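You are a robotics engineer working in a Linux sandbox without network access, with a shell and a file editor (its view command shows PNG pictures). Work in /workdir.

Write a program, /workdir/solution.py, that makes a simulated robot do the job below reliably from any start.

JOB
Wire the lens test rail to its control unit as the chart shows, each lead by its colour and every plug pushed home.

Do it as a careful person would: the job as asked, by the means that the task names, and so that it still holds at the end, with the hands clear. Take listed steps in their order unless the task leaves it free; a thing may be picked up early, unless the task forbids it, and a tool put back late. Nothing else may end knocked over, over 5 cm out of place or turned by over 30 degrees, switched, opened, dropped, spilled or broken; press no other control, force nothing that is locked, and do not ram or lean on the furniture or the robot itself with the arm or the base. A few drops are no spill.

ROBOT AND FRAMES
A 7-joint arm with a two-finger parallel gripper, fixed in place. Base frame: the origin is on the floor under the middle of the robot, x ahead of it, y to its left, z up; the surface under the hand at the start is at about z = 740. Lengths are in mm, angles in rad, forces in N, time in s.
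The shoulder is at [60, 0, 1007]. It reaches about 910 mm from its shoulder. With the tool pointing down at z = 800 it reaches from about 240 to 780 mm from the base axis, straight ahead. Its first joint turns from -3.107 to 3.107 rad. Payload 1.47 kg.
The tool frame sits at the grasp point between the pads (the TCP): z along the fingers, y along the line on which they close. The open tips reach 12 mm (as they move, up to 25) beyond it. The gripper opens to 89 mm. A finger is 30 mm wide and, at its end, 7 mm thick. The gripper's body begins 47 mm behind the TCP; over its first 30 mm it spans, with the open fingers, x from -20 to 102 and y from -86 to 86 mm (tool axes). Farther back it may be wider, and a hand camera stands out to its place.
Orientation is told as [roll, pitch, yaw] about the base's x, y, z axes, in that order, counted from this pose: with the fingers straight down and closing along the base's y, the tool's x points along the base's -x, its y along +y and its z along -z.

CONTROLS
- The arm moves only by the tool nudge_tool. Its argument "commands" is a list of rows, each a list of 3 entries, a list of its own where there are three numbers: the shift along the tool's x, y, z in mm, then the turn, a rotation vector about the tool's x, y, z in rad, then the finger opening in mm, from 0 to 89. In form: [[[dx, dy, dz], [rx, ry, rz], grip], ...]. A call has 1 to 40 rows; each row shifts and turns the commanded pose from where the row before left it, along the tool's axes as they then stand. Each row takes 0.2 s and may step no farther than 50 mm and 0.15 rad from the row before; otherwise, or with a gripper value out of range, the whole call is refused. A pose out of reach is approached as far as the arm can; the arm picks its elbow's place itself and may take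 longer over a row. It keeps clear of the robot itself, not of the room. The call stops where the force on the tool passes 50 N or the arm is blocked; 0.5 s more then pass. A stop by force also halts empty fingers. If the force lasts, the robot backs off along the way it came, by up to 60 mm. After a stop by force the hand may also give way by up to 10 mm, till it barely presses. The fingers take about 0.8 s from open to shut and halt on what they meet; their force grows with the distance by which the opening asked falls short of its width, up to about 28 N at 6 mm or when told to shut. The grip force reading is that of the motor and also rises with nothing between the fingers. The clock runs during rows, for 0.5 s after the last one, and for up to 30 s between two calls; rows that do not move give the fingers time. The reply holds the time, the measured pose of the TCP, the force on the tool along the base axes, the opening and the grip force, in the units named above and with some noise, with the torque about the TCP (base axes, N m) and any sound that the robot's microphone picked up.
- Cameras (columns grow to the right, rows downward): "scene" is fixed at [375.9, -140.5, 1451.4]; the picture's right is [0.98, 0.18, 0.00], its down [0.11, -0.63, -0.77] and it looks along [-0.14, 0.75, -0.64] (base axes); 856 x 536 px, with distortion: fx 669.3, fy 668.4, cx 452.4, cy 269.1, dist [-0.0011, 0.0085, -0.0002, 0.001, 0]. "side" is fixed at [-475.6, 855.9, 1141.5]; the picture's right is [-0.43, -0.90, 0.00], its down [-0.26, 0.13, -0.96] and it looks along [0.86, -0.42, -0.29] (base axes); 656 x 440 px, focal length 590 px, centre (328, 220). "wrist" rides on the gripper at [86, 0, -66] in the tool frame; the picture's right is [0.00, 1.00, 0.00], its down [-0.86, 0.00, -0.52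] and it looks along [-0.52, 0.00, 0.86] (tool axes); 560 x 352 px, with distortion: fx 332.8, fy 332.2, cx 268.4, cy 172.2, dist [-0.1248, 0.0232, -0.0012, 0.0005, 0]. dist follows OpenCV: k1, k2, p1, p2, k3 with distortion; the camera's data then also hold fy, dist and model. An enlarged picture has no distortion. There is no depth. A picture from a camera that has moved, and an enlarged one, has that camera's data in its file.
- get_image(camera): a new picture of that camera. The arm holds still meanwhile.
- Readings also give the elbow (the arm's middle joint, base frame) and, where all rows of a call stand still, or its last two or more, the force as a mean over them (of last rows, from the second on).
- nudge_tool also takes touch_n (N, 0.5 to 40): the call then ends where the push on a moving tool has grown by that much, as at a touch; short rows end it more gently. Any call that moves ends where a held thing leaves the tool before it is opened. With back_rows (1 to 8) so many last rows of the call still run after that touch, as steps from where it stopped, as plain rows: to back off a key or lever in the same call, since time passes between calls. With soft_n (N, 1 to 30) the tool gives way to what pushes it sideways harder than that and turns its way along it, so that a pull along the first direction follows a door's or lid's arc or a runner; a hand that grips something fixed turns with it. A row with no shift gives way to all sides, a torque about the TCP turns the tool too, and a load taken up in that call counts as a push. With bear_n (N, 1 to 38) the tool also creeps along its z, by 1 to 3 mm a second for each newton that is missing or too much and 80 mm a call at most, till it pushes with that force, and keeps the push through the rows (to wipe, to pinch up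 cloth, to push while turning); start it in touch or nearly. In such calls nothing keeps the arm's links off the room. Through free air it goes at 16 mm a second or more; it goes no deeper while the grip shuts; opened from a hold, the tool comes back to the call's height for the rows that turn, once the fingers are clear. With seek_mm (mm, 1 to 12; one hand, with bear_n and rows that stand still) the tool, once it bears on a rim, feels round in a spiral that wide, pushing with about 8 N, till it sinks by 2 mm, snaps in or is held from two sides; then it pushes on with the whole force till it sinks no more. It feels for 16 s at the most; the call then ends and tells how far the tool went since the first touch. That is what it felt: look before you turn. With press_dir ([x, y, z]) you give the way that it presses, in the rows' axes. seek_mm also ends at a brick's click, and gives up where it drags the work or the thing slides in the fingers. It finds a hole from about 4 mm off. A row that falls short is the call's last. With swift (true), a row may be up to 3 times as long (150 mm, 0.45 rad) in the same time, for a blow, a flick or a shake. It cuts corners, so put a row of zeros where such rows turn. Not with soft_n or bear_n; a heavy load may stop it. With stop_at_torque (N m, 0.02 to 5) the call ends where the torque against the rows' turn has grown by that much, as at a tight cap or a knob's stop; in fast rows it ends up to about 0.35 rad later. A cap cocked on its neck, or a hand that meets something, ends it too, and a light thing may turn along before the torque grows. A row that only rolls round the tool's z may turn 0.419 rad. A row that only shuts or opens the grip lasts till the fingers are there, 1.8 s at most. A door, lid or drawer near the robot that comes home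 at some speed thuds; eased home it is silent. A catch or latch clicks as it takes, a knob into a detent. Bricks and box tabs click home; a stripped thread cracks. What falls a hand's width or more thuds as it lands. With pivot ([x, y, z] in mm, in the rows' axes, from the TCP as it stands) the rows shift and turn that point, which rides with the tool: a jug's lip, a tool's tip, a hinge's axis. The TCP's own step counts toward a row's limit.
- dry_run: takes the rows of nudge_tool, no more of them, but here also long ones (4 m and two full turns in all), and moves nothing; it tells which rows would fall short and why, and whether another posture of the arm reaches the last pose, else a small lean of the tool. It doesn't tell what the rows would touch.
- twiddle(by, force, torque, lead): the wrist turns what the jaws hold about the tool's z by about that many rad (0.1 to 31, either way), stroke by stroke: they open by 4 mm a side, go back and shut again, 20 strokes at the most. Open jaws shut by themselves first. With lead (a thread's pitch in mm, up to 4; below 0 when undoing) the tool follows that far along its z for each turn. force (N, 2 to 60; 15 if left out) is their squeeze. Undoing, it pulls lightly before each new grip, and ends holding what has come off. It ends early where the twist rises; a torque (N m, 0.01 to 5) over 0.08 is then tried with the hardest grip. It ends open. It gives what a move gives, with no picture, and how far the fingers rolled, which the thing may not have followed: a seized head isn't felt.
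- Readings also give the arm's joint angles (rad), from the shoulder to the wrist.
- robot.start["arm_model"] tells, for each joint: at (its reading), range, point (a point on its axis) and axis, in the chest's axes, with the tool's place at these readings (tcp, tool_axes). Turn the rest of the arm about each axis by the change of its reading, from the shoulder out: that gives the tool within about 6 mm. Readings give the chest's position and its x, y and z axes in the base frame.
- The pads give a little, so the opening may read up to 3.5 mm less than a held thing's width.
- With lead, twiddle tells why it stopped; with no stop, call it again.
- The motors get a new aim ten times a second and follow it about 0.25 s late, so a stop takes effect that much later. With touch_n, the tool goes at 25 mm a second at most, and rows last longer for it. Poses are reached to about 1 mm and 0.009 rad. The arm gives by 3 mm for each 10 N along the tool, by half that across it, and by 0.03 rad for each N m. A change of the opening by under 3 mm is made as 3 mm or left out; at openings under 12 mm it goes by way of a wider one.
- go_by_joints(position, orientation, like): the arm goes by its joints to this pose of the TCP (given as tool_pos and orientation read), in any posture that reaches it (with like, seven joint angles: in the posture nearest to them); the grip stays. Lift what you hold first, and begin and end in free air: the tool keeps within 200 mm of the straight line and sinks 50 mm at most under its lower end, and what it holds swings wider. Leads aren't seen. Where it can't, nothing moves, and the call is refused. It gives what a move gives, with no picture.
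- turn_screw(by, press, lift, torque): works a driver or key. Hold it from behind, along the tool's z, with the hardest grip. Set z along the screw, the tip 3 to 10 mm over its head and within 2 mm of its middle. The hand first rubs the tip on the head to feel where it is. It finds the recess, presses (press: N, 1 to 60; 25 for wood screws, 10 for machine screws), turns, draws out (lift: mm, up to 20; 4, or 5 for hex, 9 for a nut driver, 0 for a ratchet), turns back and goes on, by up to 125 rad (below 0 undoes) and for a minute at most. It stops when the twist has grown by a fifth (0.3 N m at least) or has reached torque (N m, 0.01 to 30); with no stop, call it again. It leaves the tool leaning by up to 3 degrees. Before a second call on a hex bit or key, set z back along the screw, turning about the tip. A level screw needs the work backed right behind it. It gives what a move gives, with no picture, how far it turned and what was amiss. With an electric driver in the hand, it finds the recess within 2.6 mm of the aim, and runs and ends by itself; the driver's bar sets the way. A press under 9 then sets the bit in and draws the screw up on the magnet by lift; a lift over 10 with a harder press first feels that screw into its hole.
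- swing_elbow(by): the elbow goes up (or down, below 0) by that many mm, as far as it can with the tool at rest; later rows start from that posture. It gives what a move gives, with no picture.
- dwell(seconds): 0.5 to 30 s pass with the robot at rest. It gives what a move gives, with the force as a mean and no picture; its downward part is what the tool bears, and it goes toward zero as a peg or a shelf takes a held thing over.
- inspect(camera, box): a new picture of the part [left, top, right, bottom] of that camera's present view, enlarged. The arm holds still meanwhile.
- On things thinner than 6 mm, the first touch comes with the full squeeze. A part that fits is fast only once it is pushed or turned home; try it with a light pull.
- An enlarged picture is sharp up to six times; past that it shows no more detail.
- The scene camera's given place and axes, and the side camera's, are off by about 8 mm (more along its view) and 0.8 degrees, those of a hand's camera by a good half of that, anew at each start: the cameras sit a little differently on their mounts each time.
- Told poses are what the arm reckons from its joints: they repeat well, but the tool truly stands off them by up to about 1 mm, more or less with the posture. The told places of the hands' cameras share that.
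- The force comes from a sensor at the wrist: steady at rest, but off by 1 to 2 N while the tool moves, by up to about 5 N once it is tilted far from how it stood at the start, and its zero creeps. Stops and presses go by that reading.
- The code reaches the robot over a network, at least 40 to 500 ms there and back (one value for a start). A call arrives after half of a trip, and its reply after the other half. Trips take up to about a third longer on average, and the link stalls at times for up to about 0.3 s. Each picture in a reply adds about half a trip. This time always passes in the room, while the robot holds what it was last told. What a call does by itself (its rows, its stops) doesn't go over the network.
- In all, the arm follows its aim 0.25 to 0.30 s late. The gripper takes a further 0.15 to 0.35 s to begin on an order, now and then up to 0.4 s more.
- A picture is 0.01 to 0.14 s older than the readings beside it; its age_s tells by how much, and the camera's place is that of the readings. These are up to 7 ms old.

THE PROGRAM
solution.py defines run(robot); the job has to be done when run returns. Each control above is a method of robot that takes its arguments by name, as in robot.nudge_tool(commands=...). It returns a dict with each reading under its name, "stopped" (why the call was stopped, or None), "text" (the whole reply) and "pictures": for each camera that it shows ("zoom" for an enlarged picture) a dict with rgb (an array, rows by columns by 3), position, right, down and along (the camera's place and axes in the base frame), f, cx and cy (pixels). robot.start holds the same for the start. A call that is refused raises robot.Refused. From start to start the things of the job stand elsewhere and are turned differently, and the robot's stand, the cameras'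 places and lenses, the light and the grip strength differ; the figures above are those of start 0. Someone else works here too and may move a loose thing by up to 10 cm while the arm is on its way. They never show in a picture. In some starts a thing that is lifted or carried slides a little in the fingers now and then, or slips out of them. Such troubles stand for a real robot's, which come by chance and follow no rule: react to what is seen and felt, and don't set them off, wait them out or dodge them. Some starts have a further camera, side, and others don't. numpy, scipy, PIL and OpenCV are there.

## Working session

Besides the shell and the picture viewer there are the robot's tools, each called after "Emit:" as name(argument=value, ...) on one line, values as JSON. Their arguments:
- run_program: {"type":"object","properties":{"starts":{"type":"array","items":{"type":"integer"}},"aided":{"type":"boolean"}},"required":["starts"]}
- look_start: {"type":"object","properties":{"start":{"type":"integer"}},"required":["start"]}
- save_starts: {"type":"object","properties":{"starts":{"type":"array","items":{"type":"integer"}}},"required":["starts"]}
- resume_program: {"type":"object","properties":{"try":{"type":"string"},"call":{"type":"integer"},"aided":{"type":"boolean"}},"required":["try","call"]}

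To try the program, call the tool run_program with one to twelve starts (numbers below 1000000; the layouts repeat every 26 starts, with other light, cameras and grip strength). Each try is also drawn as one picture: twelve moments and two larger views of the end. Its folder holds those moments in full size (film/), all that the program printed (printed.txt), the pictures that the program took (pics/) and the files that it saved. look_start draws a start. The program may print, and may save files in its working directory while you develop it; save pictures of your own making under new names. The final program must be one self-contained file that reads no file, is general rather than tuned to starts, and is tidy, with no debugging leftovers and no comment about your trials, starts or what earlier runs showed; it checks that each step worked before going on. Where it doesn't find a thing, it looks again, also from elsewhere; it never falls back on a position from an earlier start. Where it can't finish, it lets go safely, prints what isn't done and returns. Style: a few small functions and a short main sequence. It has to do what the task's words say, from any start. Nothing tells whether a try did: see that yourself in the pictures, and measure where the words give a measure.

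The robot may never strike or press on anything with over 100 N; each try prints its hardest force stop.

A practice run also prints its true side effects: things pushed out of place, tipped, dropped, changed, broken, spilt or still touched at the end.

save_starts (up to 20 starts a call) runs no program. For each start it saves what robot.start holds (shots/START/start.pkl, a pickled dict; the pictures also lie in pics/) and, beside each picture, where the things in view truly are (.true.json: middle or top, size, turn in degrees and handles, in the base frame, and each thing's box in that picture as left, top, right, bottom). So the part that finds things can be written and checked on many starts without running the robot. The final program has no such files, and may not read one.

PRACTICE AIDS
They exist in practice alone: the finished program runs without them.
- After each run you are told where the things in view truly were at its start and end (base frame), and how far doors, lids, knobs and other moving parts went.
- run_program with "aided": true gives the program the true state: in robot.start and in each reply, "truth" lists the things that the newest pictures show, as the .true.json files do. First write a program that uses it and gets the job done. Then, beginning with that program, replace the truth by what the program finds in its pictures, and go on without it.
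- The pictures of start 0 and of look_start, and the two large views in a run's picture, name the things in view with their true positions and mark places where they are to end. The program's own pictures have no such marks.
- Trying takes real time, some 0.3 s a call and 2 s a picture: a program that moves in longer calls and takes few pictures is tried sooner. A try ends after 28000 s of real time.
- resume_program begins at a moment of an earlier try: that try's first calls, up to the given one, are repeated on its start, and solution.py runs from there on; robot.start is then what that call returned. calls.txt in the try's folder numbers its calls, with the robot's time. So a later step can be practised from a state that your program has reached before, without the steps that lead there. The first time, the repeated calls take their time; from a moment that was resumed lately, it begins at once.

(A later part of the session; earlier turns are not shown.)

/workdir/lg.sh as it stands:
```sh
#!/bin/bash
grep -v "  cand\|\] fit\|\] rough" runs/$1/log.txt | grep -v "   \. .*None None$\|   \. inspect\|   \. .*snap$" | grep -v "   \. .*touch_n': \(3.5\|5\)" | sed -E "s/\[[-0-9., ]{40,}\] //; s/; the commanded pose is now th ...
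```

```bash
cd /workdir && cat src/d_plan.py src/e_do.py src/t_debug.py
```

```text
# ---------------------------------------------------------------- choosing what to take, where and how

# The state of the job: filled names the sockets that hold their plug, tried the places of the latest grips.
Job = namedtuple("Job", "arm rig filled tried")
# A loose end of a lead: its plug's pose (None if hidden), the lead's course from there and the socket it is for.
End = namedtuple("End", "colour plug line socket")
# A grip: the hand's pose with the fingertips on the bench, and half the width of what it takes.
Grip = namedtuple("Grip", "hand wide")
HAND_POINTS = np.vstack([lattice(box, 12) for box in HAND])


def opening_for(wide):
    return 2 * wide + 8


def grip_at(place, heading, lean, roll, wide):
    """The grip round place, on the axis of something that lies on the bench."""
    axes = hand_axes(heading, lean, roll)
    outer = opening_for(wide) / 2 + FINGER_THICK
    corners = lattice([(-FINGER_HALF, FINGER_HALF), (-outer, outer), (TIP, TIP)], 100) @ axes.T
    height = BENCH_HEIGHT - corners[:, 2].min()
    return Grip(Pose(place + axes[:, 2] * (height - place[2]) / axes[2, 2], axes), wide)


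def within_reach(hand):
    return np.linalg.norm(wrist_point(hand) - SHOULDER) < WRIST_REACH


def feasible(job, hand, margin=4):
    """Whether the arm reaches that pose of the hand, keeping off the rig and off the plugs in it."""
    x, y, z = job.rig.local(hand(HAND_POINTS)).T
    hits = (x > -margin) & (y > -215) & (y < 372) & (z < np.where(y > 65, 140, 105))
    for name in job.filled:
        hits |= (x > -BODY - RELIEF - 12) & (abs(y - SOCKETS[name][0]) < 14) & (abs(z - SOCKET_HEIGHT) < 12)
    return within_reach(hand) and abs(wrapped(hand.heading - outward(hand))) < 2.95 and not hits.any()


def has_room(sight, colour, grip):
    """Whether the fingers would come down on bare bench, with no other lead between them."""
    outer = opening_for(grip.wide) / 2 + FINGER_THICK + 1.5
    length = (-FINGER_HALF - 2.5, FINGER_HALF + 2.5)
    under, between = (grip.hand(flat((length, across)) + Z * (TIP - 3))
                      for across in ((grip.wide + sight.fringe, outer), (1, grip.wide + sight.fringe)))
    foreign = sight.amount("leads", between) - sight.amount(colour, between)
    return (sight.amount("bench", under) < 0.5).sum() < 3 and (foreign > 0.6).sum() < 4


def pin_is_free(sight, colour, plug):
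    """Whether no cable lies across the plug's front end."""
    wide, _, pin = PLUGS[colour]
    beside = plug(flat(((-4, pin - 3), (wide + sight.fringe,) * 2), step=1))
    return (sight.amount("bench", beside) < 0.5).sum() < 3


def times_tried(job, grip):
    return sum(np.linalg.norm(grip.hand.p - place) < 10 for place in job.tried)


def insertion_tilt(rig, colour, name):
    """The least lean and roll of the hand with which the arm reaches that socket."""
    socket = socket_pose(rig, name)
    side = np.sign(rig.R[:, 1] @ (socket.p - SHOULDER))
    tilts = [(0.09, 0), (0.09, 0.1), (0.09, 0.2), (0.14, 0.2), (0.14, 0.3), (0.18, 0.3), (0.18, 0.4), (0.24, 0.4)]
    for lean, roll in tilts:
        roll *= side * (colour != "white")
        axes = hand_axes(rig.heading, lean, roll)
        if within_reach(Pose(socket(X * (12 - GRIP_BACK)) - axes[:, 2] * (TIP - 4), axes)):
            break
    return lean, roll


def plug_grip(job, end):
    """The most upright grip that takes the plug as it has to be held for its socket, or None."""
    lean, _ = insertion_tilt(job.rig, end.colour, end.socket)
    rolls = (0,) if end.colour == "white" else (0, 0.1, -0.1, 0.2, -0.2, 0.3, -0.3)
    grips = (grip_at(end.plug(-X * GRIP_BACK), end.plug.heading, lean, roll, PLUGS[end.colour].wide) for roll in rolls)
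    return next((grip for grip in grips if feasible(job, grip.hand)), None)


def lies_ready(job, sight, end):
    """Whether the plug can be taken and put in from where it lies."""
    grip = end.plug and plug_grip(job, end)
    return bool(grip and times_tried(job, grip) < 2 and has_room(sight, end.colour, grip)
                and pin_is_free(sight, end.colour, end.plug))


def lead_grip(job, sight, colour, part, back):
    """The most upright free grip on the part of a lead that is back from its plug's front, or None."""
    on_body = back <= BODY
    rolls = (0, 0.15, -0.15, 0.3, -0.3) if on_body and colour != "white" else (0, 0.1, -0.1)
    for wide in (PLUGS[colour].wide,) if on_body else (3.5, 7.5):
        grips = (grip_at(part.p + Z * 4.5 * on_body, part.heading + flip, 0, roll, wide)
                 for roll in rolls for flip in (0, np.pi))
        grip = next((grip for grip in grips if feasible(job, grip.hand)), None)
        if grip and has_room(sight, colour, grip):
            return grip
    return None


def free_part(job, sight, end):
    """The pose of the free part of a lead nearest to its plug, and how far back from the plug's front that is."""
    for index in range(1, min(len(end.line) - 2, 75)):
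        back, chord = index * STRIDE, end.line[max(index - 2, 0)] - end.line[index + 2]
        if BODY < back < BODY + FINGER_HALF + 3 or np.linalg.norm(chord) < 2.5 * STRIDE:
            continue
        part = level(end.line[index], bearing(chord))
        grip = lead_grip(job, sight, end.colour, part, back)
        if grip and not times_tried(job, grip):
            return part, back
    return None


def free_place(job, sight, colour, start, back, hand):
    """Where to lay down a lead that hand holds back from its plug's front, if now it lies as start:
    the hand's pose there and the way that the plug then points."""
    places = job.rig(lattice([(-225, -75), (-200, 330), (0, 0)], 10))
    guesses = np.array([(x, y, start.heading + turn) for x, y, _ in places for turn in np.linspace(-1.2, 1.2, 7)])
    zones = [(flat(((-48, 16), (2, 22)), step=4), 1500), (flat(((-60, 28), (2, 36)), step=6), 300 + 3 * back),
             (flat(((-back - 18, -back + 18), (2, 16)), step=4), 500)]
    cost = sum(weight * (1 - sight.amount("bench", spread(guesses, zone, BENCH_HEIGHT + 3)).mean(1))
               for zone, weight in zones)
    holds = spread(guesses, -X[None] * back, BENCH_HEIGHT + CABLE)[:, 0]
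    cost += 0.25 * np.linalg.norm(holds - start.p, axis=1) + 15 * abs(guesses[:, 2] - start.heading)
    for name in job.filled & set(CHART[colour]):
        cost += 3 * np.maximum(np.linalg.norm(holds - socket_pose(job.rig, name).p, axis=1) + back + 130 - LEAD, 0)
    for index in np.argsort(cost):
        plug = level((*guesses[index, :2], BENCH_HEIGHT + CABLE), guesses[index, 2])
        laying = grip_at(holds[index], hand.heading + plug.heading - start.heading, 0, 0, 8).hand
        taking = grip_at(plug(-X * GRIP_BACK), plug.heading, 0.1, 0, 8).hand
        if feasible(job, laying, 10) and feasible(job, taking, 20):
            log("free place", job.rig.local(plug.p).round(), np.degrees(wrapped(plug.heading - job.rig.heading)).round(), cost[index].round()) #DEBUG
            return laying, plug.R[:, 0]
    raise Trouble("no free place on the bench")


def loose_ends(job, sight):
    """The loose plugs in sight, each with the socket that leaves its lead uncrossed."""
    ends = []
    for colour, names in CHART.items():
        names = [name for name in names if name not in job.filled]
        plugs = find_plugs(sight, job.rig, colour)[:len(names)] if names else []
        for plug in plugs:
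            line = follow_cable(sight, job.rig, colour, plug)
            headings = np.unwrap([bearing(step) for step in np.diff(line[:70], axis=0)])
            leftmost = headings[-1] - headings[0] - sum(np.tanh(plug.local(other.p)[1] / 30) for other in plugs)
            ends.append(End(colour, plug, line, names[0] if leftmost > 0 else names[-1]))
    return ends


def hidden_ends(job, sight):
    """The loose ends of half-wired leads, found by following each lead from its socket."""
    ends, view = [], sight.layers[0][0]
    for colour, names in CHART.items():
        for wired, name in (names, names[::-1]):
            if wired in job.filled and name not in job.filled:
                start = level(view.spot(view.pixels(socket_pose(job.rig, wired).p), BENCH_HEIGHT), job.rig.heading)
                line = follow_cable(sight, job.rig, colour, start)[::-1]
                unseen = max(int(LEAD / STRIDE) - len(line), 0)
                ends.append(End(colour, None, np.pad(line, ((unseen, 0), (0, 0)), "edge"), name))
    return ends


def course(job, end):
    """Roughly where the lead will lie once that end is in its socket."""
    start, *wired = [job.rig((-60, SOCKETS[name][0], 0)) for name in (end.socket, *job.filled & set(CHART[end.colour]))]
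    span = (wired[0] if wired else end.line[:42][-1]) - start
    sag = 0.38 * np.sqrt((LEAD - 120) ** 2 - span @ span) if wired else 40
    angles = np.linspace(0, np.pi, 40)[:, None]
    return start + span * (1 - np.cos(angles)) / 2 - job.rig.R[:, 0] * sag * np.sin(angles)


def in_best_order(job, ends):
    """First the ends whose leads will not come to lie on other plugs, and those that others would cover."""
    middles = np.array([end.line[3] for end in ends])
    apart = np.array([np.linalg.norm(course(job, end)[:, None] - middles, axis=2).min(0) for end in ends])
    covers = np.exp(-(apart / 40) ** 2) * (1 - np.eye(len(ends)))
    second = np.array([len(job.filled & set(CHART[end.colour])) for end in ends])
    return [ends[i] for i in np.argsort(covers.sum(1) - 0.3 * covers.sum(0) + 0.6 * second)]


# ---------------------------------------------------------------- handling

def rise(arm, by):
    arm.move(arm.pose.shifted(-arm.pose.R[:, 2] * by), step=25)


def let_go(arm, wide):
    arm.grip(opening_for(wide) + 2)
    rise(arm, 120)


def carry(arm, goal):
    """Takes what the fingers hold to goal, but stops if the lead gets taut or is lost; tells whether it got there."""
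    return arm.reading["width"] > 0.4 and arm.move(goal, step=20, touch_n=TUG)


def close_on(arm, wide, widths):
    """Shuts the fingers on something whose width must be within widths."""
    width = arm.grip(0)
    log("width", width) #DEBUG
    if not widths[0] <= width <= widths[1]:
        let_go(arm, wide)
        raise Trouble("the fingers did not take what they should")


def pinch(arm, grip, widths):
    """Lowers the open fingers until they touch the bench, and takes what lies between them."""
    arm.opening, down = opening_for(grip.wide), grip.hand.R[:, 2]
    arm.move(grip.hand.shifted(-down * 90))
    arm.move(grip.hand.shifted(-down * 24))
    if arm.move(grip.hand.shifted(-down * 6), step=5, touch_n=5):
        arm.move(grip.hand.shifted(down * 3), step=1, touch_n=3.5)
    log("touched", round(arm.pose.p[2] - grip.hand.p[2], 2)) #DEBUG
    if arm.pose.p[2] > grip.hand.p[2] + 2.3:
        rise(arm, 120)
        raise Trouble("the fingers came down on something")
    arm.send([(-Z * (0.9 + 0.3 * abs(arm.force[2])), 0 * X), (0 * X, 0 * X)])
    close_on(arm, grip.wide, widths)


def lay_down(arm, hand, run_up, wide):
    """Lays what the fingers hold on the bench, drawing it back by run_up on the way down to that pose of the hand."""
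    if carry(arm, hand.shifted(Z * (arm.pose.p[2] - hand.p[2]) + run_up)):
        carry(arm, hand.shifted(Z * 20))
    if arm.reading["width"] > 0.4:
        arm.move(arm.pose.shifted(Z * (hand.p[2] + 3 - arm.pose.p[2])), step=5, touch_n=4)
    let_go(arm, wide)


def haul(job, sight, end, part, back):
    """Lifts or drags a plug that cannot be taken as it lies, by that part of its lead, onto free bench."""
    arm, hand = job.arm, lead_grip(job, sight, end.colour, part, back).hand
    log("haul", end.colour, back, job.rig.local(part.p).round()) #DEBUG
    job.tried.append(hand.p)
    close = look_down(arm, part.p, hand.heading)
    part, clear = fit_cable(close, end.colour, part)
    grip = lead_grip(job, close, end.colour, part, back)
    if clear < 0.5 or not grip:
        raise Trouble(f"the {end.colour} lead does not lie free where it was seen")
    height = np.clip(back + 25, 75, 260)
    for name in job.filled & set(CHART[end.colour]):
        span = np.linalg.norm(part.p - socket_pose(job.rig, name).p)
        height = min(height, np.sqrt(max((LEAD - back - 80) ** 2 - span ** 2, 75 ** 2)))
    drag, lying = np.clip(back - height - 30, 0, 120), level(part.p, bearing(end.line[0] - part.p))
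    hand, ahead = free_place(job, sight, end.colour, level(lying(-X * drag), lying.heading), back - drag, grip.hand)
    pinch(arm, grip, (0.5, 2 * grip.wide + 1.5))
    if carry(arm, arm.pose.shifted(-grip.hand.R[:, 2] * 70)) and height > 80:
        carry(arm, arm.pose.shifted(Z * (height - 70)))
    lay_down(arm, hand, ahead * np.clip(back - 60, 0, height) * (drag == 0), grip.wide)


def pick_plug(job, end):
    """Looks closely at the plug and takes it; returns its pose in the tool's frame."""
    arm, colour, middle = job.arm, end.colour, end.plug(-X * BODY / 2)
    place = plug_grip(job, end).hand.p
    close = look_down(arm, middle, end.plug.heading)
    plug, likeness = fit_plug(close, colour, middle)
    end = end._replace(plug=plug)
    log("close", colour, end.socket, job.rig.local(plug.p).round(1), np.degrees(wrapped(plug.heading - job.rig.heading)).round(1), round(float(likeness), 2), *insertion_tilt(job.rig, colour, end.socket)) #DEBUG
    ready = likeness > 0.6 and lies_ready(job, close, end)
    job.tried.extend([place] * (1 if ready else 2))
    if not ready:
        raise Trouble(f"the {colour} plug does not lie free where it was seen")
    grip = plug_grip(job, end)
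    pinch(arm, grip, (2 * grip.wide - 1.5, 2 * grip.wide + 1))
    return Pose(arm.pose.local(plug.p) * (1, 0, 1), hand_axes(0, insertion_tilt(job.rig, colour, end.socket)[0]).T)


def push_home(arm, socket, held, pin, seek=False):
    """Pushes the held plug along the socket's axis and eases off again; tells whether it went home."""
    def push(rows, force, **options):
        arm.hold(rows, bear_n=force, press_dir=(arm.pose.R.T @ socket.R[:, 0]).tolist(), **options)
        log("push", force, socket.local(arm.pose(held.p)).round(1), (arm.force @ socket.R).round(1), arm.sounds) #DEBUG
        return -socket.local(arm.pose(held.p))[0]

    arm.sounds = ""
    gap = push(15, PUSH, **(dict(seek_mm=4, pivot=held(X * pin).tolist()) if seek else {}))
    if "snap" not in arm.sounds and gap < pin - 3:
        gap = push(15, HARD_PUSH)
    push(10, 1.5)
    return "snap" in arm.sounds or gap < 0.5


def plug_in(job, sight, end):
    """Takes the plug and pushes it home in its socket, or else lays it down in front of that."""
    arm, (wide, _, pin), socket = job.arm, PLUGS[end.colour], socket_pose(job.rig, end.socket)
    seated = socket.times(Pose(0 * X, turned(X * insertion_tilt(job.rig, end.colour, end.socket)[1])))
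    inward, waiting = socket.R[:, 0], level(job.rig((-120, SOCKETS[end.socket][0], 0)), socket.heading)
    spare, _ = free_place(job, sight, end.colour, waiting, GRIP_BACK, waiting)
    held = pick_plug(job, end)
    look_in_hand(arm, end.colour, held) #DEBUG
    stage = seated.times(held.inverse).shifted(Z * 30 - inward * 65)
    carry(arm, arm.pose.shifted(-arm.pose.R[:, 2] * 75))
    for seek in (False, True):
        held = carry(arm, stage) and look_in_hand(arm, end.colour, held)
        home = held and seated.times(held.inverse)
        if not home or not feasible(job, home, 1.5):
            break
        if all(arm.move(home.shifted(-inward * (pin + gap)), step=15) for gap in (14, 7, 4)):
            if push_home(arm, socket, held, pin, seek):
                job.filled.add(end.socket)
                return let_go(arm, wide)
            arm.move(arm.pose.shifted(-inward * (pin + 20)), step=4)
    lay_down(arm, spare, 0 * X, wide)
    if socket_gap(arm, job.rig, end.colour, end.socket) is not None:
        job.filled.add(end.socket)
    raise Trouble(f"the {end.colour} plug slipped, was held back or did not go into {end.socket}")


def press_again(job, colour, name, gap):
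    """Takes a plug that stands out of its socket by gap, and pushes it home."""
    arm, (wide, _, pin), socket = job.arm, PLUGS[colour], socket_pose(job.rig, name)
    axes = hand_axes(job.rig.heading, *insertion_tilt(job.rig, colour, name))
    hand = Pose(socket(-X * (gap + GRIP_BACK + 1)) - axes[:, 2] * (TIP - 8), axes)
    arm.opening = opening_for(wide) + 4
    arm.move(hand.shifted(-axes[:, 2] * 40))
    arm.move(hand, step=5, touch_n=4)
    close_on(arm, wide, (2 * wide - 1.5, 2 * wide + 1))
    push_home(arm, socket, arm.pose.inverse.times(socket.shifted(-socket.R[:, 0] * gap)), pin)
    let_go(arm, wide)


# ---------------------------------------------------------------- the job

def find_ends(job):
    """A sight of the bench and the loose ends in it; looks from elsewhere where it sees none."""
    for y, search in ((65, loose_ends), (250, loose_ends), (-120, loose_ends), (65, hidden_ends)):
        sight = survey(job.arm, job.rig, y)
        ends = search(job, sight)
        if ends:
            return sight, in_best_order(job, ends)
    raise Trouble("no loose plug seen")


def next_step(job):
    """Clears the foot of the rig of plugs first, then puts in a plug that lies ready, or else frees one."""
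    sight, ends = find_ends(job)
    cramped = [end for end in ends if end.plug and not plug_grip(job, end)]
    ready = [end for end in ends if lies_ready(job, sight, end)]
    log("ends", *[f"{e.colour[0]}>{e.socket}{job.rig.local(e.line[0])[:2].round()}{'R' * any(e is r for r in ready)}{'C' * any(e is r for r in cramped)}" for e in ends]) #DEBUG
    for end in cramped if ready else cramped + ends + hidden_ends(job, sight):
        free = free_part(job, sight, end)
        if free:
            return haul(job, sight, end, *free)
    if not ready:
        job.tried.clear()
        raise Trouble("no free place to take hold of a loose lead")
    plug_in(job, sight, ready[0])


def all_home(job):
    """Looks at every socket; presses in the plugs that stand out and strikes the empty sockets off."""
    gaps = {(colour, name): socket_gap(job.arm, job.rig, colour, name) for colour in CHART for name in CHART[colour]}
    print({name: None if gap is None else round(float(gap), 1) for (_, name), gap in gaps.items()}) #DEBUG
    amiss = {socket: gap for socket, gap in gaps.items() if gap is None or gap > 1.5}
    for (colour, name), gap in amiss.items():
        job.filled.discard(name)
        if gap is not None:
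            job.arm.travel(Pose(socket_pose(job.rig, name)((-50, 0, 150)), hand_axes(job.rig.heading, 0.3)))
            press_again(job, colour, name, gap)
            job.filled.add(name)
    return not amiss


def run(robot):
    robot = Logged(robot) #DEBUG
    arm = Arm(robot)
    try:
        job = Job(arm, find_rig(arm), set(), deque(maxlen=10))
    except Trouble as trouble:
        return print("Nothing is wired:", trouble)
    keep("rig", (job.rig.p, job.rig.R, arm.mount_error)) #DEBUG
    for _ in range(24):
        try:
            if len(job.filled) < len(SOCKETS):
                next_step(job)
            elif all_home(job):
                return print("All four leads are wired and every plug is home.")
        except Trouble as trouble:
            print("Trying again:", trouble)
            log("TROUBLE", trouble) #DEBUG
    print("Not done:", ", ".join(name for name in SOCKETS if name not in job.filled) or "a plug may not be home")


import pickle as _pickle #DEBUG
_state = {"n": 0, "clock": 0}


def log(*a):
    with open("log.txt", "a") as f:
        print(f"[{_state['n']} {_state['clock']}]", *a, file=f)


def keep(name, thing):
    _pickle.dump(thing, open(name + ".pkl", "wb"))


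class Logged:
    def __init__(self, robot):
        self.r, self.start, self.Refused = robot, robot.start, robot.Refused
        np.set_printoptions(suppress=True, linewidth=200)

    def __getattr__(self, name):
        def call(**k):
            _state["n"] += 1
            opts = {a: (len(b) if a == "commands" else np.round(b, 2).tolist() if not isinstance(b, str) else b) for a, b in k.items()}
            try:
                r = getattr(self.r, name)(**k)
            except self.Refused as e:
                log("   .", name, opts, "REFUSED", e)
                raise
            _state["clock"] = r.get("clock", _state["clock"])
            if name == "inspect":
                keep(f"pic{_state['n']:03d}", r["pictures"]["zoom"])
                log("   .", name, opts["box"])
            else:
                log("   .", name[:5], opts, *[r.get(x) for x in ("tool_pos", "joint angles", "contact_force", "width", "stopped", "heard")])
            return r
        return call
```

```bash
cd /workdir && cat src/c_see.py
```

```text
# ---------------------------------------------------------------- seeing the leads

def ramp(value, zero, one):
    return np.clip((value - zero) / (one - zero), 0, 1)


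def colour_masks(view, shaded):
    """Soft masks of the leads' colours, of all leads together and of the bare bench."""
    light = np.log(cv2.GaussianBlur(view.rgb.astype(np.float32), (0, 0), 0.6) + 4)
    red, green, blue = light[..., 0] - light[..., 1], light[..., 1], light[..., 2] - light[..., 1]
    teal = np.float32(red < -0.27) * (abs(blue) < 0.2) + 1e-4
    blue = blue - np.average(blue, weights=teal)
    around = cv2.GaussianBlur(green * teal, (0, 0), 25) / cv2.GaussianBlur(teal, (0, 0), 25)
    bright = ramp(green, 3.8, 4.1) if shaded else ramp(green - around, 0.2, 0.55)
    masks = {"red": ramp(red, 0.15, 0.6) * ramp(blue, -0.8, -0.5),
             "yellow": ramp(blue, -0.33, -0.7) * ramp(red, 0.7, 0.45),
             "blue": ramp(blue, 0.15, 0.4),
             "white": ramp(abs(red), 0.25, 0.13) * ramp(abs(blue), 0.25, 0.15) * bright}
    masks["leads"] = sum(masks.values())
    masks["bench"] = ramp(red, -0.02, -0.16) * ramp(abs(blue), 0.35, 0.2) * (1 - masks["white"])
    blur = 0.7 * view.data["f"] / (view.camera.p[2] - BENCH_HEIGHT)
    return {name: cv2.GaussianBlur(mask, (0, 0), 2 if shaded else blur) for name, mask in masks.items()}


class Sight:
    """Pictures sorted by colour."""

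    def __init__(self, *views, shaded=False):
        self.layers = [(view, colour_masks(view, shaded)) for view in views]
        self.fringe = 1.2 + 3 * (views[0].camera.p[2] - BENCH_HEIGHT) / views[0].data["f"]

    def amount(self, name, points):
        """How much of that colour shows at each point of an array of any shape."""
        rows = np.resize(points, (points.size // 3000 + 1, 1000, 3))
        seen = np.max([view.sample(rows, masks[name]) for view, masks in self.layers], 0)
        return seen.ravel()[:points.size // 3].reshape(points.shape[:-1])


def flat(*boxes, step=2.0):
    """Points of the boxes (x range, y range) in the xy plane and of their mirror images in y."""
    points = np.vstack([lattice([*box, (0, 0)], step) for box in boxes])
    return np.vstack([points, points * (1, -1, 1)])


def spread(guesses, points, height):
    """The points of a level thing for each guess (x, y, heading) of its pose."""
    places = guesses * (1, 1, 0) + Z * height
    return points @ turned(guesses[:, 2:] * Z).transpose(0, 2, 1) + places[:, None]


def plug_likeness(sight, colour, guesses, height):
    """How much each guess (x, y, heading) looks like a plug of that colour: 1 is perfect."""
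    wide, _, pin = PLUGS[colour]
    shell = 7.2 if colour == "white" else 0.5
    flanks = [lattice([(-BODY + 2, -2), (y, y), (0, 0)], 2) for y in (wide - 1, 1 - wide)]
    inside = flanks + [flat(((-1, -1), (1, wide - 2)), ((-BODY + 1, -BODY + 1), (1, wide - 2))),
                       flat(((-BODY - RELIEF, -4), (1.5, 1.5)), step=4)]
    outside = [flat(((-BODY, 0), (wide + 1, wide + 1))),
               flat(((1, 2.5), (shell, wide)), ((pin + 3, pin + 9), (1.5, 1.5))),
               flat(((-BODY - 3, -BODY - 1), (5.2, wide + 0.5)))]
    own = [sight.amount(colour, spread(guesses, points, height)).mean(1) for points in inside + outside]
    filled = [0.6 * seen + 0.4 * np.minimum(sight.amount("leads", spread(guesses, points, height)), 1).mean(1)
              for points, seen in zip(inside, own)]
    return (np.minimum(*filled[:2]) + np.mean(filled, 0)) / 2 - np.mean(own[len(inside):], 0)


def fit_plug(sight, colour, middle):
    """The pose of the plug whose body lies near middle, and its likeness."""
    height = BENCH_HEIGHT + PLUGS[colour].high
    near = lattice([(-6, 6), (-6, 6)], 3) + middle[:2]
    guesses = np.array([(*place, turn) for place in near for turn in np.arange(0, 2 * np.pi, np.pi / 16)])

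    def fronts(guesses):
        return guesses + BODY / 2 * np.column_stack([np.cos(guesses[:, 2]), np.sin(guesses[:, 2]), 0 * guesses[:, 2]])

    for step in (1.5, 1, 0.5, 0.25):
        best = guesses[np.argsort(-plug_likeness(sight, colour, fronts(guesses), height))[:8]]
        guesses = (best[:, None] + lattice([(-1, 1)] * 3, 1) * (step, step, step / 18)).reshape(-1, 3)
    likeness = plug_likeness(sight, colour, fronts(guesses), height)
    x, y, heading = fronts(guesses)[likeness.argmax()]
    return level((x, y, height), heading), likeness.max()


def find_plugs(sight, rig, colour):
    """The poses of the plugs of that colour that lie on the bench in front of the rig, the clearest first."""
    points = sheet(rig.shifted(Z * PLUGS[colour].high), np.arange(-BENCH_DEPTH - 10, 0), np.arange(-450, 600))
    x, y = np.meshgrid(*[np.arange(-7, 8)] * 2)
    mask = sight.amount(colour, points)
    blobs = mean_under(mask, np.hypot(x, y) < 6)
    found = []
    for row, column in zip(*peaks(cv2.GaussianBlur(blobs, (0, 0), 3), 0.5, 21, 8)):
        found.append(fit_plug(sight, colour, points[row + 7, column + 7]))
    plugs = []
    for plug, likeness in sorted(found, key=lambda fit: -fit[1]):
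        apart = all(np.linalg.norm(plug(-X * 15) - other(-X * 15)) > 11 for other in plugs)
        log("  cand", colour, rig.local(plug.p).round(1), round(np.degrees(wrapped(plug.heading - rig.heading)), 1), round(float(likeness), 2)) #DEBUG
        if likeness > 0.5 and apart and rig.local(plug([0 * X, -X * BODY]))[:, 0].max() < -3:
            plugs.append(plug)
    return plugs


def follow_cable(sight, rig, colour, start):
    """Points STRIDE apart along the lead from the plug at start, as far as it shows on the bench."""
    stub = [start(-X * back) for back in np.arange(0, BODY + RELIEF, STRIDE)]
    paths, scores = np.array([[(*p[:2], start.heading + np.pi) for p in stub]]), np.zeros(1)
    bends, best = np.linspace(-0.6, 0.6, 13), (0, paths[0])
    while paths.shape[1] * STRIDE < LEAD and scores.max() > best[0] - 4:
        paths, bend = np.repeat(paths, len(bends), 0), np.tile(bends, len(paths))
        steps = paths[:, -1] + bend[:, None] * Z
        ahead = spread(steps, lattice([(2, STRIDE), (-1, 1), (0, 0)], 2), BENCH_HEIGHT + CABLE / 2)
        seen = 0.7 * sight.amount(colour, ahead) + 0.3 * np.minimum(sight.amount("leads", ahead), 1)
        seen *= rig.local(ahead)[..., 0] > -BENCH_DEPTH
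        scores = np.repeat(scores, len(bends)) + seen.mean(1) - 0.35 - 1.2 * bend ** 2
        steps[:, :2] = ahead[:, -2:, :2].mean(1)
        order = np.argsort(-scores)
        kept = order[np.sort(np.unique(np.round(steps[order] / (2, 2, 0.2)), axis=0, return_index=True)[1])[:80]]
        paths, scores = np.concatenate([paths[kept], steps[kept, None]], 1), scores[kept]
        best = max(best, (scores[0], paths[0]), key=lambda path: path[0])
    return best[1] * (1, 1, 0) + Z * (BENCH_HEIGHT + CABLE / 2)


def fit_cable(sight, colour, near):
    """The pose of the straight piece of that lead nearest to a pose, and how clearly it shows."""
    offsets = lattice([(-20, 20), (-6, 6)], 1) * (0.7, 0.06)
    guesses = np.array([(*near(Y * side)[:2], near.heading + turn) for side, turn in offsets])
    seen = sight.amount(colour, spread(guesses, flat(((-14, 14), (0.6, 0.6))), near.p[2])).mean(1)
    best = np.argmax(seen - 0.01 * abs(offsets[:, 0]))
    return level((*guesses[best, :2], near.p[2]), guesses[best, 2]), seen[best]


def survey(arm, rig, y):
    """The bench in front of the rig from high above."""
    arm.aim(rig((-120, y, 0)), hand_axes(rig.heading, 0.3), 490, 0.3)
    halves = [(y - 420, y + 45), (y - 45, y + 420)]
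    return Sight(*[arm.photograph(rig(lattice([(-BENCH_DEPTH, 0), half, (0, 0)], 100))) for half in halves])


def look_down(arm, place, heading):
    """A close sight of a place from straight above, with the hand turned to heading."""
    arm.aim(place, hand_axes(heading, 0.25), 275, 0.25)
    return Sight(arm.photograph(level(place, heading)(lattice([(-50, 50), (-50, 50), (0, 0)], 100))))


def plug_outline(colour):
    """The edges that a held plug shows: their points, the picture's axis across each and the way into the plug."""
    def arc(x, radius, first, last):
        angles = np.linspace(first, last, 6) * [[1], [-1]]
        return np.dstack([x + 0 * angles, radius * np.sin(angles), radius * np.cos(angles)]).reshape(-1, 3)

    def bar(x, ys, z):
        return flat((x, ys), step=0.6) + Z * z

    if colour == "white":
        fronts = [bar((-0.2, -0.2), (6.6, 7.4), -4.6), bar((9.3, 9.3), (1, 4.5), 1.2)]
        rear, sides = bar((-29.8, -29.8), (4.8, 7), 4.7), [bar((-5, -1.5), (8.5, 8.5), 4), bar((1, 6), (6, 6), 2.25)]
    else:
        fronts = [arc(0, -5.7, 0.55, 0.95), arc(0, 1.75 if colour == "blue" else 2.75, 0, 0.7)]
        rear, sides = arc(-29.5, 6.1, 0.85, 1.1), [bar((-5.5, -1.5), (6.47, 6.47), 0)]
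    return ([(edge, 0, 1) for edge in fronts] + [(rear, 0, -1)]
            + [(edge[edge[:, 1] * way > 0], 1, way) for edge in sides for way in (1, -1)])


def fit_held_plug(view, colour, plug):
    """The pose of a plug that may have slid and pitched between the fingers, and how clearly it shows."""
    outline, mask = plug_outline(colour), colour_masks(view, True)[colour]
    light = (view.rgb.astype(np.float32) / 255) ** 2.2
    tint, shade = light @ np.float32(TINTS[colour]), cv2.GaussianBlur(light.mean(2), (0, 0), 8) + 0.02
    ray = plug.local(view.camera.p) * (1, 0, 1)
    ray /= np.linalg.norm(ray)
    moves = np.array([[*np.cross(Y, ray), 0], [*ray * 3, 0], [*Y, 0], [0, 0, 0, 0.05]])

    def search(guesses, image, blur, scale, steps):
        slopes = [slope * 2.5 * blur / scale for slope in np.gradient(cv2.GaussianBlur(image, (0, 0), blur))]
        for step in steps:
            guesses = (guesses[:, None] + lattice([(-1, 1)] * 4, 1) @ moves * step).reshape(-1, 4)
            axes = turned(guesses[:, 3:] * Y).transpose(0, 2, 1)
            fit = np.mean([way * view.sample(plug(edge @ axes + guesses[:, None, :3]), slopes[axis]).mean(1)
                           for edge, axis, way in outline], 0)
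            best = np.argsort(0.002 * (guesses[:, :3] @ ray) ** 2 - fit)[:12]
            guesses, clear = guesses[best], fit[best[0]]
        return guesses, clear

    guesses, _ = search(lattice([(-4, 4), (-1, 1), (0, 0), (-4, 4)], 1) @ moves * 3, mask, 3, 1, (1, 0.6))
    guesses, clear = search(guesses, mask, 0.5, 0.25, (0.4, 0.25))
    guesses, _ = search(guesses, tint, 1.1, shade, (0.3, 0.25, 0.2, 0.15, 0.1, 0.05))
    return plug.times(Pose(guesses[0, :3] * (1, 0, 1), turned(Y * guesses[0, 3]))), clear


def look_in_hand(arm, colour, held):
    """The plug's pose in the tool's frame, measured near the supposed one, or None if it is not to be made out."""
    plug = arm.pose.times(held)
    plug, clear = fit_held_plug(arm.photograph(plug(lattice([(-48, 20), (-20, 20), (0, 0)], 100))), colour, plug)
    seen = arm.pose.inverse.times(plug)
    log("in hand", colour, held.local(seen.p).round(1), np.degrees(Rotation.from_matrix(held.R.T @ seen.R).as_rotvec()[1]).round(1), round(float(clear), 2), arm.reading["width"]) #DEBUG
    return seen if clear > 0.42 else None


def socket_gap(arm, rig, colour, name):
    """How far the plug stands out from home in that socket, or None if none is there."""
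    socket, (wide, high, _) = socket_pose(rig, name), PLUGS[colour]
    arm.aim(socket(-X * 10), hand_axes(rig.heading, 0.35), 230, 0.3)
    sight = Sight(arm.photograph(socket(lattice([(-60, 10), (-40, 40), (0, 0)], 100))))
    along, across = np.arange(-BODY - 22, -10, 0.1), np.linspace(-wide - 1, wide + 1, 41)
    widths = sight.amount(colour, sheet(socket.shifted(Z * high / 2), along, across)).mean(0) * (2 * wide + 2)
    body = along[cv2.morphologyEx(np.uint8(widths > 2 * wide - 2.7), cv2.MORPH_OPEN, np.ones((61, 1))).ravel() > 0]
    log("gap", name, body[[0, -1]].round(1) if len(body) else None) #DEBUG
    return 1 - BODY - body[0] if len(body) > 100 else None
```

```bash
cd /workdir && cat src/b_rig.py && ls runs | tail -20 && ./lg.sh 014_start4 190 | head -150
```

```text
# ---------------------------------------------------------------- finding the rig

def rough_rig(view, near=None):
    """The rig's pose that best fits the picture's colours, and how well (1 is perfect)."""
    parts = [(lattice(box, 24), colour) for *box, colour in RIG_LOOKS]
    points = np.vstack([p for p, _ in parts])
    colours = np.log(np.vstack([np.tile(colour, (len(p), 1)) for p, colour in parts]))
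    colours = (colours - colours.mean(0)).ravel()
    image = np.log(cv2.GaussianBlur(view.rgb.astype(np.float32), (0, 0), 1.5) + 8) - 4

    def scores(guesses):
        out = []
        for part in np.array_split(guesses, len(guesses) // 2000 + 1):
            axes = turned(part[:, 2:] * Z).transpose(0, 2, 1)
            seen = view.sample(points @ axes + (part * (1, 1, 0) + Z * BENCH_HEIGHT)[:, None], image)
            seen = (seen - seen.mean(1, keepdims=True)).reshape(len(part), -1)
            out.append(seen @ colours / (np.linalg.norm(seen, axis=1) + 1) / np.linalg.norm(colours))
        return np.concatenate(out)

    if near is None:
        places = [p for p in lattice([(-900, 900)] * 2, 20)
                  if 400 < np.hypot(*p) < 850 and view.shows([*p, BENCH_HEIGHT])]
        guesses = np.array([(*p, bearing(p) + a) for p in places for a in np.arange(-0.8, 0.81, 0.08)] or [0 * X])
    else:
        guesses = lattice([(-8, 8), (-8, 8), (-4, 4)], 1) * (10, 10, 0.035) + (*near.p[:2], near.heading)
    for step in (10, 5, 2.5, 1.2, 0.6):
        best = guesses[np.argsort(-scores(guesses))[:12]]
        guesses = (best[:, None] + lattice([(-1, 1)] * 3, 1) * (step, step, step / 250)).reshape(-1, 3)
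    fit = scores(guesses)
    x, y, heading = guesses[fit.argmax()]
    return level((x, y, BENCH_HEIGHT), heading), fit.max()


def socket_pose(rig, name):
    return Pose(rig((0, SOCKETS[name][0], SOCKET_HEIGHT)), rig.R)


def socket_spots(view, rig, name, reach):
    """Pixels and strengths of the spots that look most like this socket's opening, within reach of its place."""
    _, wide, high = SOCKETS[name]
    face = Pose(socket_pose(rig, name).p, rig.R @ np.column_stack([Y, Z, X]))
    step, half = 0.25, 11
    points = sheet(face, *[np.arange(-half - r, half + r + step / 2, step) for r in (reach, 2.2 * reach)])
    grey = np.log(view.sample(points).mean(2) + 10)
    x, y = np.meshgrid(*[np.arange(-half, half + step / 2, step)] * 2)
    edge = np.hypot(x, y) - wide if wide == high else np.maximum(abs(x) - wide, abs(y) - high)
    core, rim, around = ((edge > a) & (edge < b) for a, b in ((-1.6, -0.1), (0.1, 0.9), (2.2, 4.4)))
    dark = mean_under(grey, core)
    lifts = [mean_under(grey, rim & side) - dark for side in (x > abs(y), -x > abs(y), y > abs(x), -y > abs(x))]
    clutter = np.sqrt(abs(mean_under(grey ** 2, around) - mean_under(grey, around) ** 2))
    score = np.mean(lifts, 0) * (np.min(lifts, 0) > 0.03) - 1.5 * clutter
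    rows, columns = peaks(score, 0.04, 15, 6)
    places = points[rows + len(x) // 2, columns + len(x) // 2]
    shown = view.shows(places, 12)
    return view.pixels(places[shown]), score[rows, columns][shown]


def sockets_in(views, rig, reach):
    """(view, socket, pixels, strengths) for each socket of which a view shows a likeness."""
    found = [(view, name, *socket_spots(view, rig, name, reach))
             for view in views for name in SOCKETS if view.shows(socket_pose(rig, name).p)]
    return [spots for spots in found if len(spots[2])]


def match_rig(views, rig):
    """The pose near rig that brings most sockets onto their likenesses."""
    guesses = lattice([(-15, 15), (-15, 15), (-9, 9)], 1) * (2, 2, 0.008)
    votes = np.zeros(len(guesses))
    for view, name, pixels, strengths in sockets_in(views, rig, 36):
        places = rig(turned(guesses[:, 2:] * Z) @ (0, SOCKETS[name][0], SOCKET_HEIGHT) + guesses * (1, 1, 0))
        off = np.linalg.norm(view.pixels(places)[:, None] - pixels, axis=2) * view.grain(places[0])
        votes += (np.minimum(strengths, 0.3) * np.exp(-(off / 4) ** 2)).max(1)
    x, y, turn = guesses[votes.argmax()]
    return level(rig((x, y, 0)), rig.heading + turn)


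def fit_rig(found, rig):
    """The rig's pose and the hand camera's mounting error that fit the sockets found; also the misses."""
    def pose(x):
        return level((x[0], x[1], BENCH_HEIGHT), x[2])

    def misses(x):
        out = []
        for view, name, pixels, _ in found:
            view, place = View(view.data, x[3:]), socket_pose(pose(x), name).p
            out.append((view.pixels(place) - pixels[0]) * view.grain(place))
        return np.array(out)

    def residuals(x, scale):
        miss = misses(x) / 0.4
        miss /= (1 + (miss ** 2).sum(1, keepdims=True) / scale ** 2) ** 0.4
        return np.r_[miss.ravel(), x[3:6] / 5, x[6:] / 0.01]

    x = np.r_[rig.p[:2], rig.heading, np.zeros(6)]
    for scale in (20, 8, 4):
        x = least_squares(residuals, x, args=(scale,), x_scale="jac").x
    return pose(x), x[3:], np.linalg.norm(misses(x), axis=1)


def photograph_sockets(arm, rig):
    """Pictures of the rail's and the unit's sockets, each with the hand turned three ways."""
    views = []
    for side, y in ((1, -84), (1, 222), (0, 222), (0, -84), (-1, -84), (-1, 222)):
        axes = hand_axes(rig.heading + side * 1.2, 0.45 if side else 0.62, -side * 0.45)
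        arm.aim(rig((0, y, SOCKET_HEIGHT)), axes, 250, 0.3 if side else 0.17)
        views.append(arm.photograph(rig(lattice([(0, 0), (y - 130, y + 130), (25, 75)], 65))))
    return views


def measure_rig(views, rig):
    """The rig's pose and the hand camera's mounting error, from close pictures of the sockets."""
    rig = match_rig(views, rig)
    for reach in (7, 4, 1.5):
        found = sockets_in(views, rig, reach)
        if len(found) < 10:
            raise Trouble("too few sockets seen")
        rig, error, misses = fit_rig(found, rig)
        views = [View(view.data, error) for view in views]
        log("fit", len(found), (misses < 1.2).sum(), np.median(misses).round(2), rig.p.round(2), round(np.degrees(rig.heading), 2), error.round(4)) #DEBUG
    if (misses < 1.2).sum() < max(15, 0.8 * len(found)):
        raise Trouble("the sockets seen do not fit the rig")
    return rig, error


def find_rig(arm):
    """Finds the rig, by the scene camera's hint or else by looking around with the hand camera."""
    hint, fit = rough_rig(View(arm.robot.start["pictures"]["scene"]))
    first = outward(arm.pose)
    hinted = [bearing(hint((0, 70, 0)) - SHOULDER) + a for a in (0, 0.1) if fit > 0.6]
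    for out in hinted + [first + a for a in (0, -0.5, 0.5, -1, 1)]:
        try:
            arm.travel(Pose(level(SHOULDER, out)((440, 0, 85)), hand_axes(out, 0.75)))
            rig, fit = rough_rig(arm.photograph())
            log("rough", hint.p.round(), np.degrees(hint.heading).round(1), rig.p.round(1), np.degrees(rig.heading).round(1), fit) #DEBUG
            if fit > 0.68:
                rig, arm.mount_error = measure_rig(photograph_sockets(arm, rig), rig)
                return rig
        except Trouble as trouble:
            print("Looking for the rig again:", trouble)
    raise Trouble("the rail and its control unit were not found")
010_start0
011_start0
011_start12
012_start1
012_start10
012_start11
012_start13
012_start2
012_start3
012_start4
012_start5
012_start6
012_start7
012_start8
012_start9
013_start6
014_start11
014_start3
014_start4
014_start9
[25 36.6] ends r>LAMP[-72. 149.] w>PORT 3[-173. 23.]R b>MOTOR[-135. 89.]R y>PORT 1[-28. 52.]C r>PORT 2[-124. 146.]R w>CAMERA[-220. 11.]R y>WHEEL[-75. 58.]R b>PORT 4[-186. 87.]R
[25 36.6] haul yellow 276.0 [ -55. -221. 2.]
[28 42.9] free place [-225. 90. 4.] 107.0 47.0
[32 51.5] touched -0.1
[34 54.2] width 3.1
[38 80.4] . nudge {'commands': 18, 'touch_n': 7.0} [251.2, 373.4, 1013.9] [0.4, 0.2, 0.1] 0.0 stopped in row 1: the held thing left the tool None
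[44 87.3] ends y>WHEEL[-149. 15.] r>LAMP[-72. 149.] w>PORT 3[-173. 23.] b>MOTOR[-135. 89.]R r>PORT 2[-124. 146.]R w>CAMERA[-221. 10.] y>PORT 1[-90. -70.]R b>PORT 4[-186. 88.]
[44 87.3] free place [-175. 220. 4.] 0.0 21.0
[47 94.2] close blue MOTOR [-135.1 89.5 6.5] -118.1 0.9 0.09 0.0
[51 101.9] touched -0.35
[53 104.6] width 12.9
[54 104.6] in hand blue [ 0.8 0. -1.2] -0.9 0.71 12.9
[57 113.8] in hand blue [ 0.3 -0. -0.9] -0.6 0.77 12.9
[65 130.0] gap MOTOR None
[65 130.0] TROUBLE the blue plug slipped, was held back or did not go into MOTOR
[69 132.9] ends w>PORT 3[-173. 23.] r>LAMP[-72. 149.]R y>WHEEL[-150. 15.] r>PORT 2[-124. 146.]R b>MOTOR[-198. 93.] w>CAMERA[-220. 10.] y>PORT 1[-90. -71.]R b>PORT 4[-175. 210.]R
[69 132.9] free place [-145. 300. 4.] 0.0 23.0
[72 139.2] close red LAMP [-72.6 147.9 6.5] -101.3 0.89 0.09 0.2
[76 146.4] touched -0.35
[78 149.0] width 12.9
[79 149.0] in hand red [ 0.2 0. -0.8] -1.0 0.7 12.9
[82 160.3] in hand red [-0.3 0. -0.2] -2.0 0.76 13.3
[85 169.8] . nudge {'commands': 5, 'touch_n': 4} [81.6, 595.9, 768.6] [0.1, 0.3, 0.5] 12.9 stopped in row 5: the force on the tool changed by as much as was asked; the commanded pose now lie
[90 175.5] gap LAMP None
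[90 175.5] TROUBLE the red plug slipped, was held back or did not go into LAMP
[94 178.6] ends r>LAMP[-138. 152.] w>PORT 3[-173. 23.] b>MOTOR[-197. 94.] y>WHEEL[-150. 14.] w>CAMERA[-220. 10.] y>PORT 1[-90. -71.]R r>PORT 2[-144. 294.]R b>PORT 4[-175. 207.]R
[94 178.6] free place [-85. 20. 4.] 46.0 18.0
[97 183.6] close yellow PORT 1 [-90.8 -70.4 6.5] -35.4 0.91 0.09 0.0
[101 191.0] touched -0.15
[103 193.4] width 12.9
[104 193.4] in hand yellow [ 0.3 0. -0. ] -1.7 0.74 12.9
[107 201.1] in hand yellow [0.3 0. 0.2] -0.3 0.78 12.9
[111 209.1] push 19.0 [ 1.5 -0. -0.3] [-19.1 -1.4 7.3] snap
[112 211.8] push 1.5 [ 1.5 0. -0.3] [-0.6 0.6 -0.3] snap
[118 217.8] ends r>LAMP[-138. 152.] w>PORT 3[-173. 22.] b>MOTOR[-198. 93.] w>CAMERA[-220. 10.] r>PORT 2[-144. 295.]R b>PORT 4[-175. 207.]R y>WHEEL[-150. 15.]
[118 217.8] free place [-95. -50. 4.] 0.0 16.0
[121 222.6] close red PORT 2 [-144.7 295.4 6.5] 6.3 0.9 0.09 0.0
[125 230.4] touched -0.45
[127 232.8] width 12.9
[128 232.8] in hand red [ 0. 0. -0.4] 0.3 0.72 12.9
[131 252.5] in hand red [-0.4 -0. -0.6] 0.4 0.78 12.9
[135 260.7] push 19.0 [ 1.1 -0.2 -1. ] [-18.4 -0.3 7. ] snap
[136 263.4] push 1.5 [ 1.1 -0.2 -0.9] [ 0. 0.3 -3.1] snap
[142 270.0] ends w>PORT 3[-173. 22.] b>MOTOR[-180. 157.] w>CAMERA[-220. 10.] b>PORT 4[-187. 88.] y>WHEEL[-147. 16.] r>LAMP[-142. 152.]
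[142 270.0] haul white 48.0 [-160. -24. 2.]
[145 277.6] free place [-105. 80. 4.] 105.0 24.0
[149 285.4] touched 0.1
[151 288.0] width 6.8
[161 308.2] ends w>PORT 3[-103. 80.]R b>MOTOR[-180. 157.] w>CAMERA[-220. 11.]R y>WHEEL[-145. 17.] b>PORT 4[-187. 88.] r>LAMP[-141. 152.]
[161 308.2] free place [-115. -90. 4.] 0.0 7.0
[164 314.8] close white PORT 3 [-104.1 79.1 5. ] 99.6 0.89 0.09 -0.0
[168 322.2] touched -0.45
[170 324.6] width 16.7
[171 324.6] in hand white [ 0.1 -0. -0.4] 21.5 0.73 16.7
[174 336.4] in hand white [-0.2 -0. -0.3] 23.8 0.82 17.3
[178 344.7] push 19.0 [ 0.8 -0.3 -0.2] [-19. -0.1 7.1] snap
[179 347.4] push 1.5 [ 0.8 -0.3 -0.2] [-2.5 0.4 0.7] snap
[185 353.9] ends b>MOTOR[-180. 157.] b>PORT 4[-187. 88.] w>CAMERA[-220. 11.]R y>WHEEL[-145. 16.] r>LAMP[-141. 152.]
[185 353.9] free place [-95. 130. 4.] 46.0 15.0
[188 360.4] close white CAMERA [-220. 10.7 5. ] 104.5 0.9 0.09 0.0
[192 367.8] touched -0.15
[194 370.4] width 16.7
[195 370.4] in hand white [ 0.7 0. -0.8] -0.6 0.62 16.7
[198 382.8] in hand white [ 0.5 0. -0.3] -0.6 0.71 17.3
[201 390.9] . nudge {'commands': 5, 'touch_n': 4} [251.6, 505.8, 769.5] [0.2, 0.5, 0.2] 16.7 stopped in row 5: the force on the tool changed by as much as was asked; the commanded pose now l
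[206 397.2] gap CAMERA None
[206 397.2] TROUBLE the white plug slipped, was held back or did not go into CAMERA
[210 400.0] ends b>MOTOR[-180. 157.] w>CAMERA[-93. 131.]R y>WHEEL[-145. 17.] b>PORT 4[-187. 88.] r>LAMP[-141. 152.]
[210 400.0] free place [-75. 50. 4.] -69.0 34.0
[213 404.7] close white CAMERA [-93.3 130.3 5. ] 45.7 0.9 0.09 0.0
[217 412.5] touched 0.05
[219 414.9] width 17.3
[220 414.9] in hand white [ 0.5 0. -0.1] 8.0 0.7 17.3
[223 421.8] in hand white [ 0.3 -0. -0.4] 10.2 0.75 17.3
[227 429.9] push 19.0 [ 1.2 0.1 -0.3] [-17.8 -3.7 6.3] snap
[228 432.6] push 1.5 [ 1.1 0.2 -0.3] [-0.1 0.5 -3.2] snap
[234 438.3] ends b>PORT 4[-180. 158.] b>PORT 4[-187. 88.] y>WHEEL[-145. 17.] r>LAMP[-141. 152.]
[234 438.3] haul blue 6.0 [-184. 162. 2.]
[237 443.4] TROUBLE the blue lead does not lie free where it was seen
[241 446.9] ends b>MOTOR[-180. 158.] b>PORT 4[-187. 88.] y>WHEEL[-145. 17.] r>LAMP[-141. 151.]
[241 446.9] haul blue 78.0 [-219. 221. 2.]
[244 452.9] TROUBLE the blue lead does not lie free where it was seen
[248 457.4] ends b>MOTOR[-180. 157.] b>PORT 4[-187. 88.] y>WHEEL[-145. 17.] r>LAMP[-141. 152.]
[248 457.4] haul blue 270.0 [-63. 321. 2.]
[251 461.8] free place [-185. -140. 4.] -103.0 58.0
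[255 474.1] touched -0.2
[257 476.7] width 3.1
[262 518.2] . nudge {'commands': 5, 'touch_n': 4} [234.1, 500.3, 777.5] [0.1, -0.1, 0.2] 3.1 stopped in row 4: the force on the tool changed by as much as was asked; the commanded pose now l
[268 525.1] ends b>PORT 4[-176. 38.] y>WHEEL[-152. 52.] b>PORT 4[-138. 150.] r>LAMP[-128. 46.]
[268 525.1] haul blue 198.0 [-217. 179. 2.]
[271 531.4] TROUBLE the blue lead does not lie free where it was seen
[275 536.2] ends b>PORT 4[-176. 37.] y>WHEEL[-152. 52.] b>PORT 4[-138. 149.] r>LAMP[-128. 46.]
[275 536.2] haul blue 210.0 [-210. 188. 2.]
[278 542.5] TROUBLE the blue lead does not lie free where it was seen
[282 547.3] ends b>PORT 4[-176. 37.] y>WHEEL[-152. 52.] b>PORT 4[-138. 150.] r>LAMP[-128. 46.]
[282 547.3] haul blue 222.0 [-202. 197. 2.]
[285 553.4] TROUBLE the blue lead does not lie free where it was seen
[289 558.3] ends b>PORT 4[-177. 38.] y>WHEEL[-152. 52.] b>PORT 4[-138. 150.] r>LAMP[-128. 46.]
[289 558.3] haul blue 234.0 [-195. 207. 2.]
[292 564.4] TROUBLE the blue lead does not lie free where it was seen
[296 569.1] ends b>PORT 4[-176. 38.] y>WHEEL[-152. 52.] b>PORT 4[-138. 150.] r>LAMP[-128. 46.]
[296 569.1] haul yellow 78.0 [-101. 5. 2.]
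[299 576.0] free place [-215. -90. 4.] 162.0 38.0
[303 583.8] touched -0.2
[305 586.2] width 2.4
[306 588.9] . nudge {'commands': 5, 'touch_n': 7.0} [336.6, 436.9, 807.3] [2.4, 2.0, -2.2] 2.4 stopped in row 3: the force on the tool changed by as much as was asked; the commanded pose now
[307 590.4] . nudge {'commands': 8, 'touch_n': 7.0} [341.5, 430.5, 807.2] [2.9, 3.4, -2.9] 2.4 stopped in row 1: the force on the tool changed by as much as was asked; the commanded pose now
[314 601.5] ends b>PORT 4[-176. 36.] y>WHEEL[-143. 17.] b>PORT 4[-139. 149.] r>LAMP[-129. 46.]
[314 601.5] haul blue 168.0 [-241. 155. 2.]
[317 607.7] TROUBLE the blue lead does not lie free where it was seen
[321 612.4] ends b>PORT 4[-177. 37.] y>WHEEL[-143. 17.] b>PORT 4[-139. 150.] r>LAMP[-130. 46.]
[321 612.4] haul blue 180.0 [-235. 166. 2.]
[324 618.6] TROUBLE the blue lead does not lie free where it was seen
[328 623.4] ends b>PORT 4[-176. 36.] y>WHEEL[-143. 16.] b>PORT 4[-139. 149.] r>LAMP[-130. 46.]
[328 623.4] haul blue 192.0 [-228. 176. 2.]
[331 629.7] TROUBLE the blue lead does not lie free where it was seen
[335 634.5] ends b>PORT 4[-176. 37.] y>WHEEL[-143. 16.] b>PORT 4[-139. 149.] r>LAMP[-129. 46.]
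[335 634.5] haul blue 408.0 [-215. 103. 2.]
[338 640.4] TROUBLE the blue lead does not lie free where it was seen
[342 644.9] ends b>PORT 4[-176. 36.] y>WHEEL[-143. 17.] b>PORT 4[-139. 149.] r>LAMP[-129. 46.]
[342 644.9] haul blue 420.0 [-212. 92. 2.]
[345 651.1] free place [-225. -110. 4.] -86.0 25.0
[349 659.5] touched -0.1
[351 662.1] width 2.7
[362 698.1] ends b>MOTOR[-246. 142.] y>WHEEL[-141. 17.] r>LAMP[-137. 46.]
[362 698.1] haul yellow 78.0 [-162. 92. 2.]
[365 703.0] free place [-85. 150. 4.] -73.0 36.0
[369 710.7] touched 0.0
[371 713.1] width 3.1
[382 737.8] ends r>LAMP[-138. 47.] b>MOTOR[-272. 131.] y>WHEEL[-62. 176.]R
[382 737.8] free place [-105. 300. 4.] 0.0 10.0
[385 743.1] close yellow WHEEL [-62.4 174.9 6.5] -72.3 0.9 0.09 0.0
[389 750.9] touched -0.05
[391 753.3] width 12.9
[392 753.3] in hand yellow [-0.1 -0. -1. ] -0.3 0.73 12.9
[395 761.0] in hand yellow [-0.1 -0. -0.3] -0.7 0.78 12.9
[398 769.4] . nudge {'commands': 5, 'touch_n': 4} [109.5, 624.6, 769.4] [-0.3, -0.3, 0.2] 12.9 stopped in row 5: the force on the tool changed by as much as was asked; the commanded pose now
[403 774.9] gap WHEEL None
[403 774.9] TROUBLE the yellow plug slipped, was held back or did not go into WHEEL
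```

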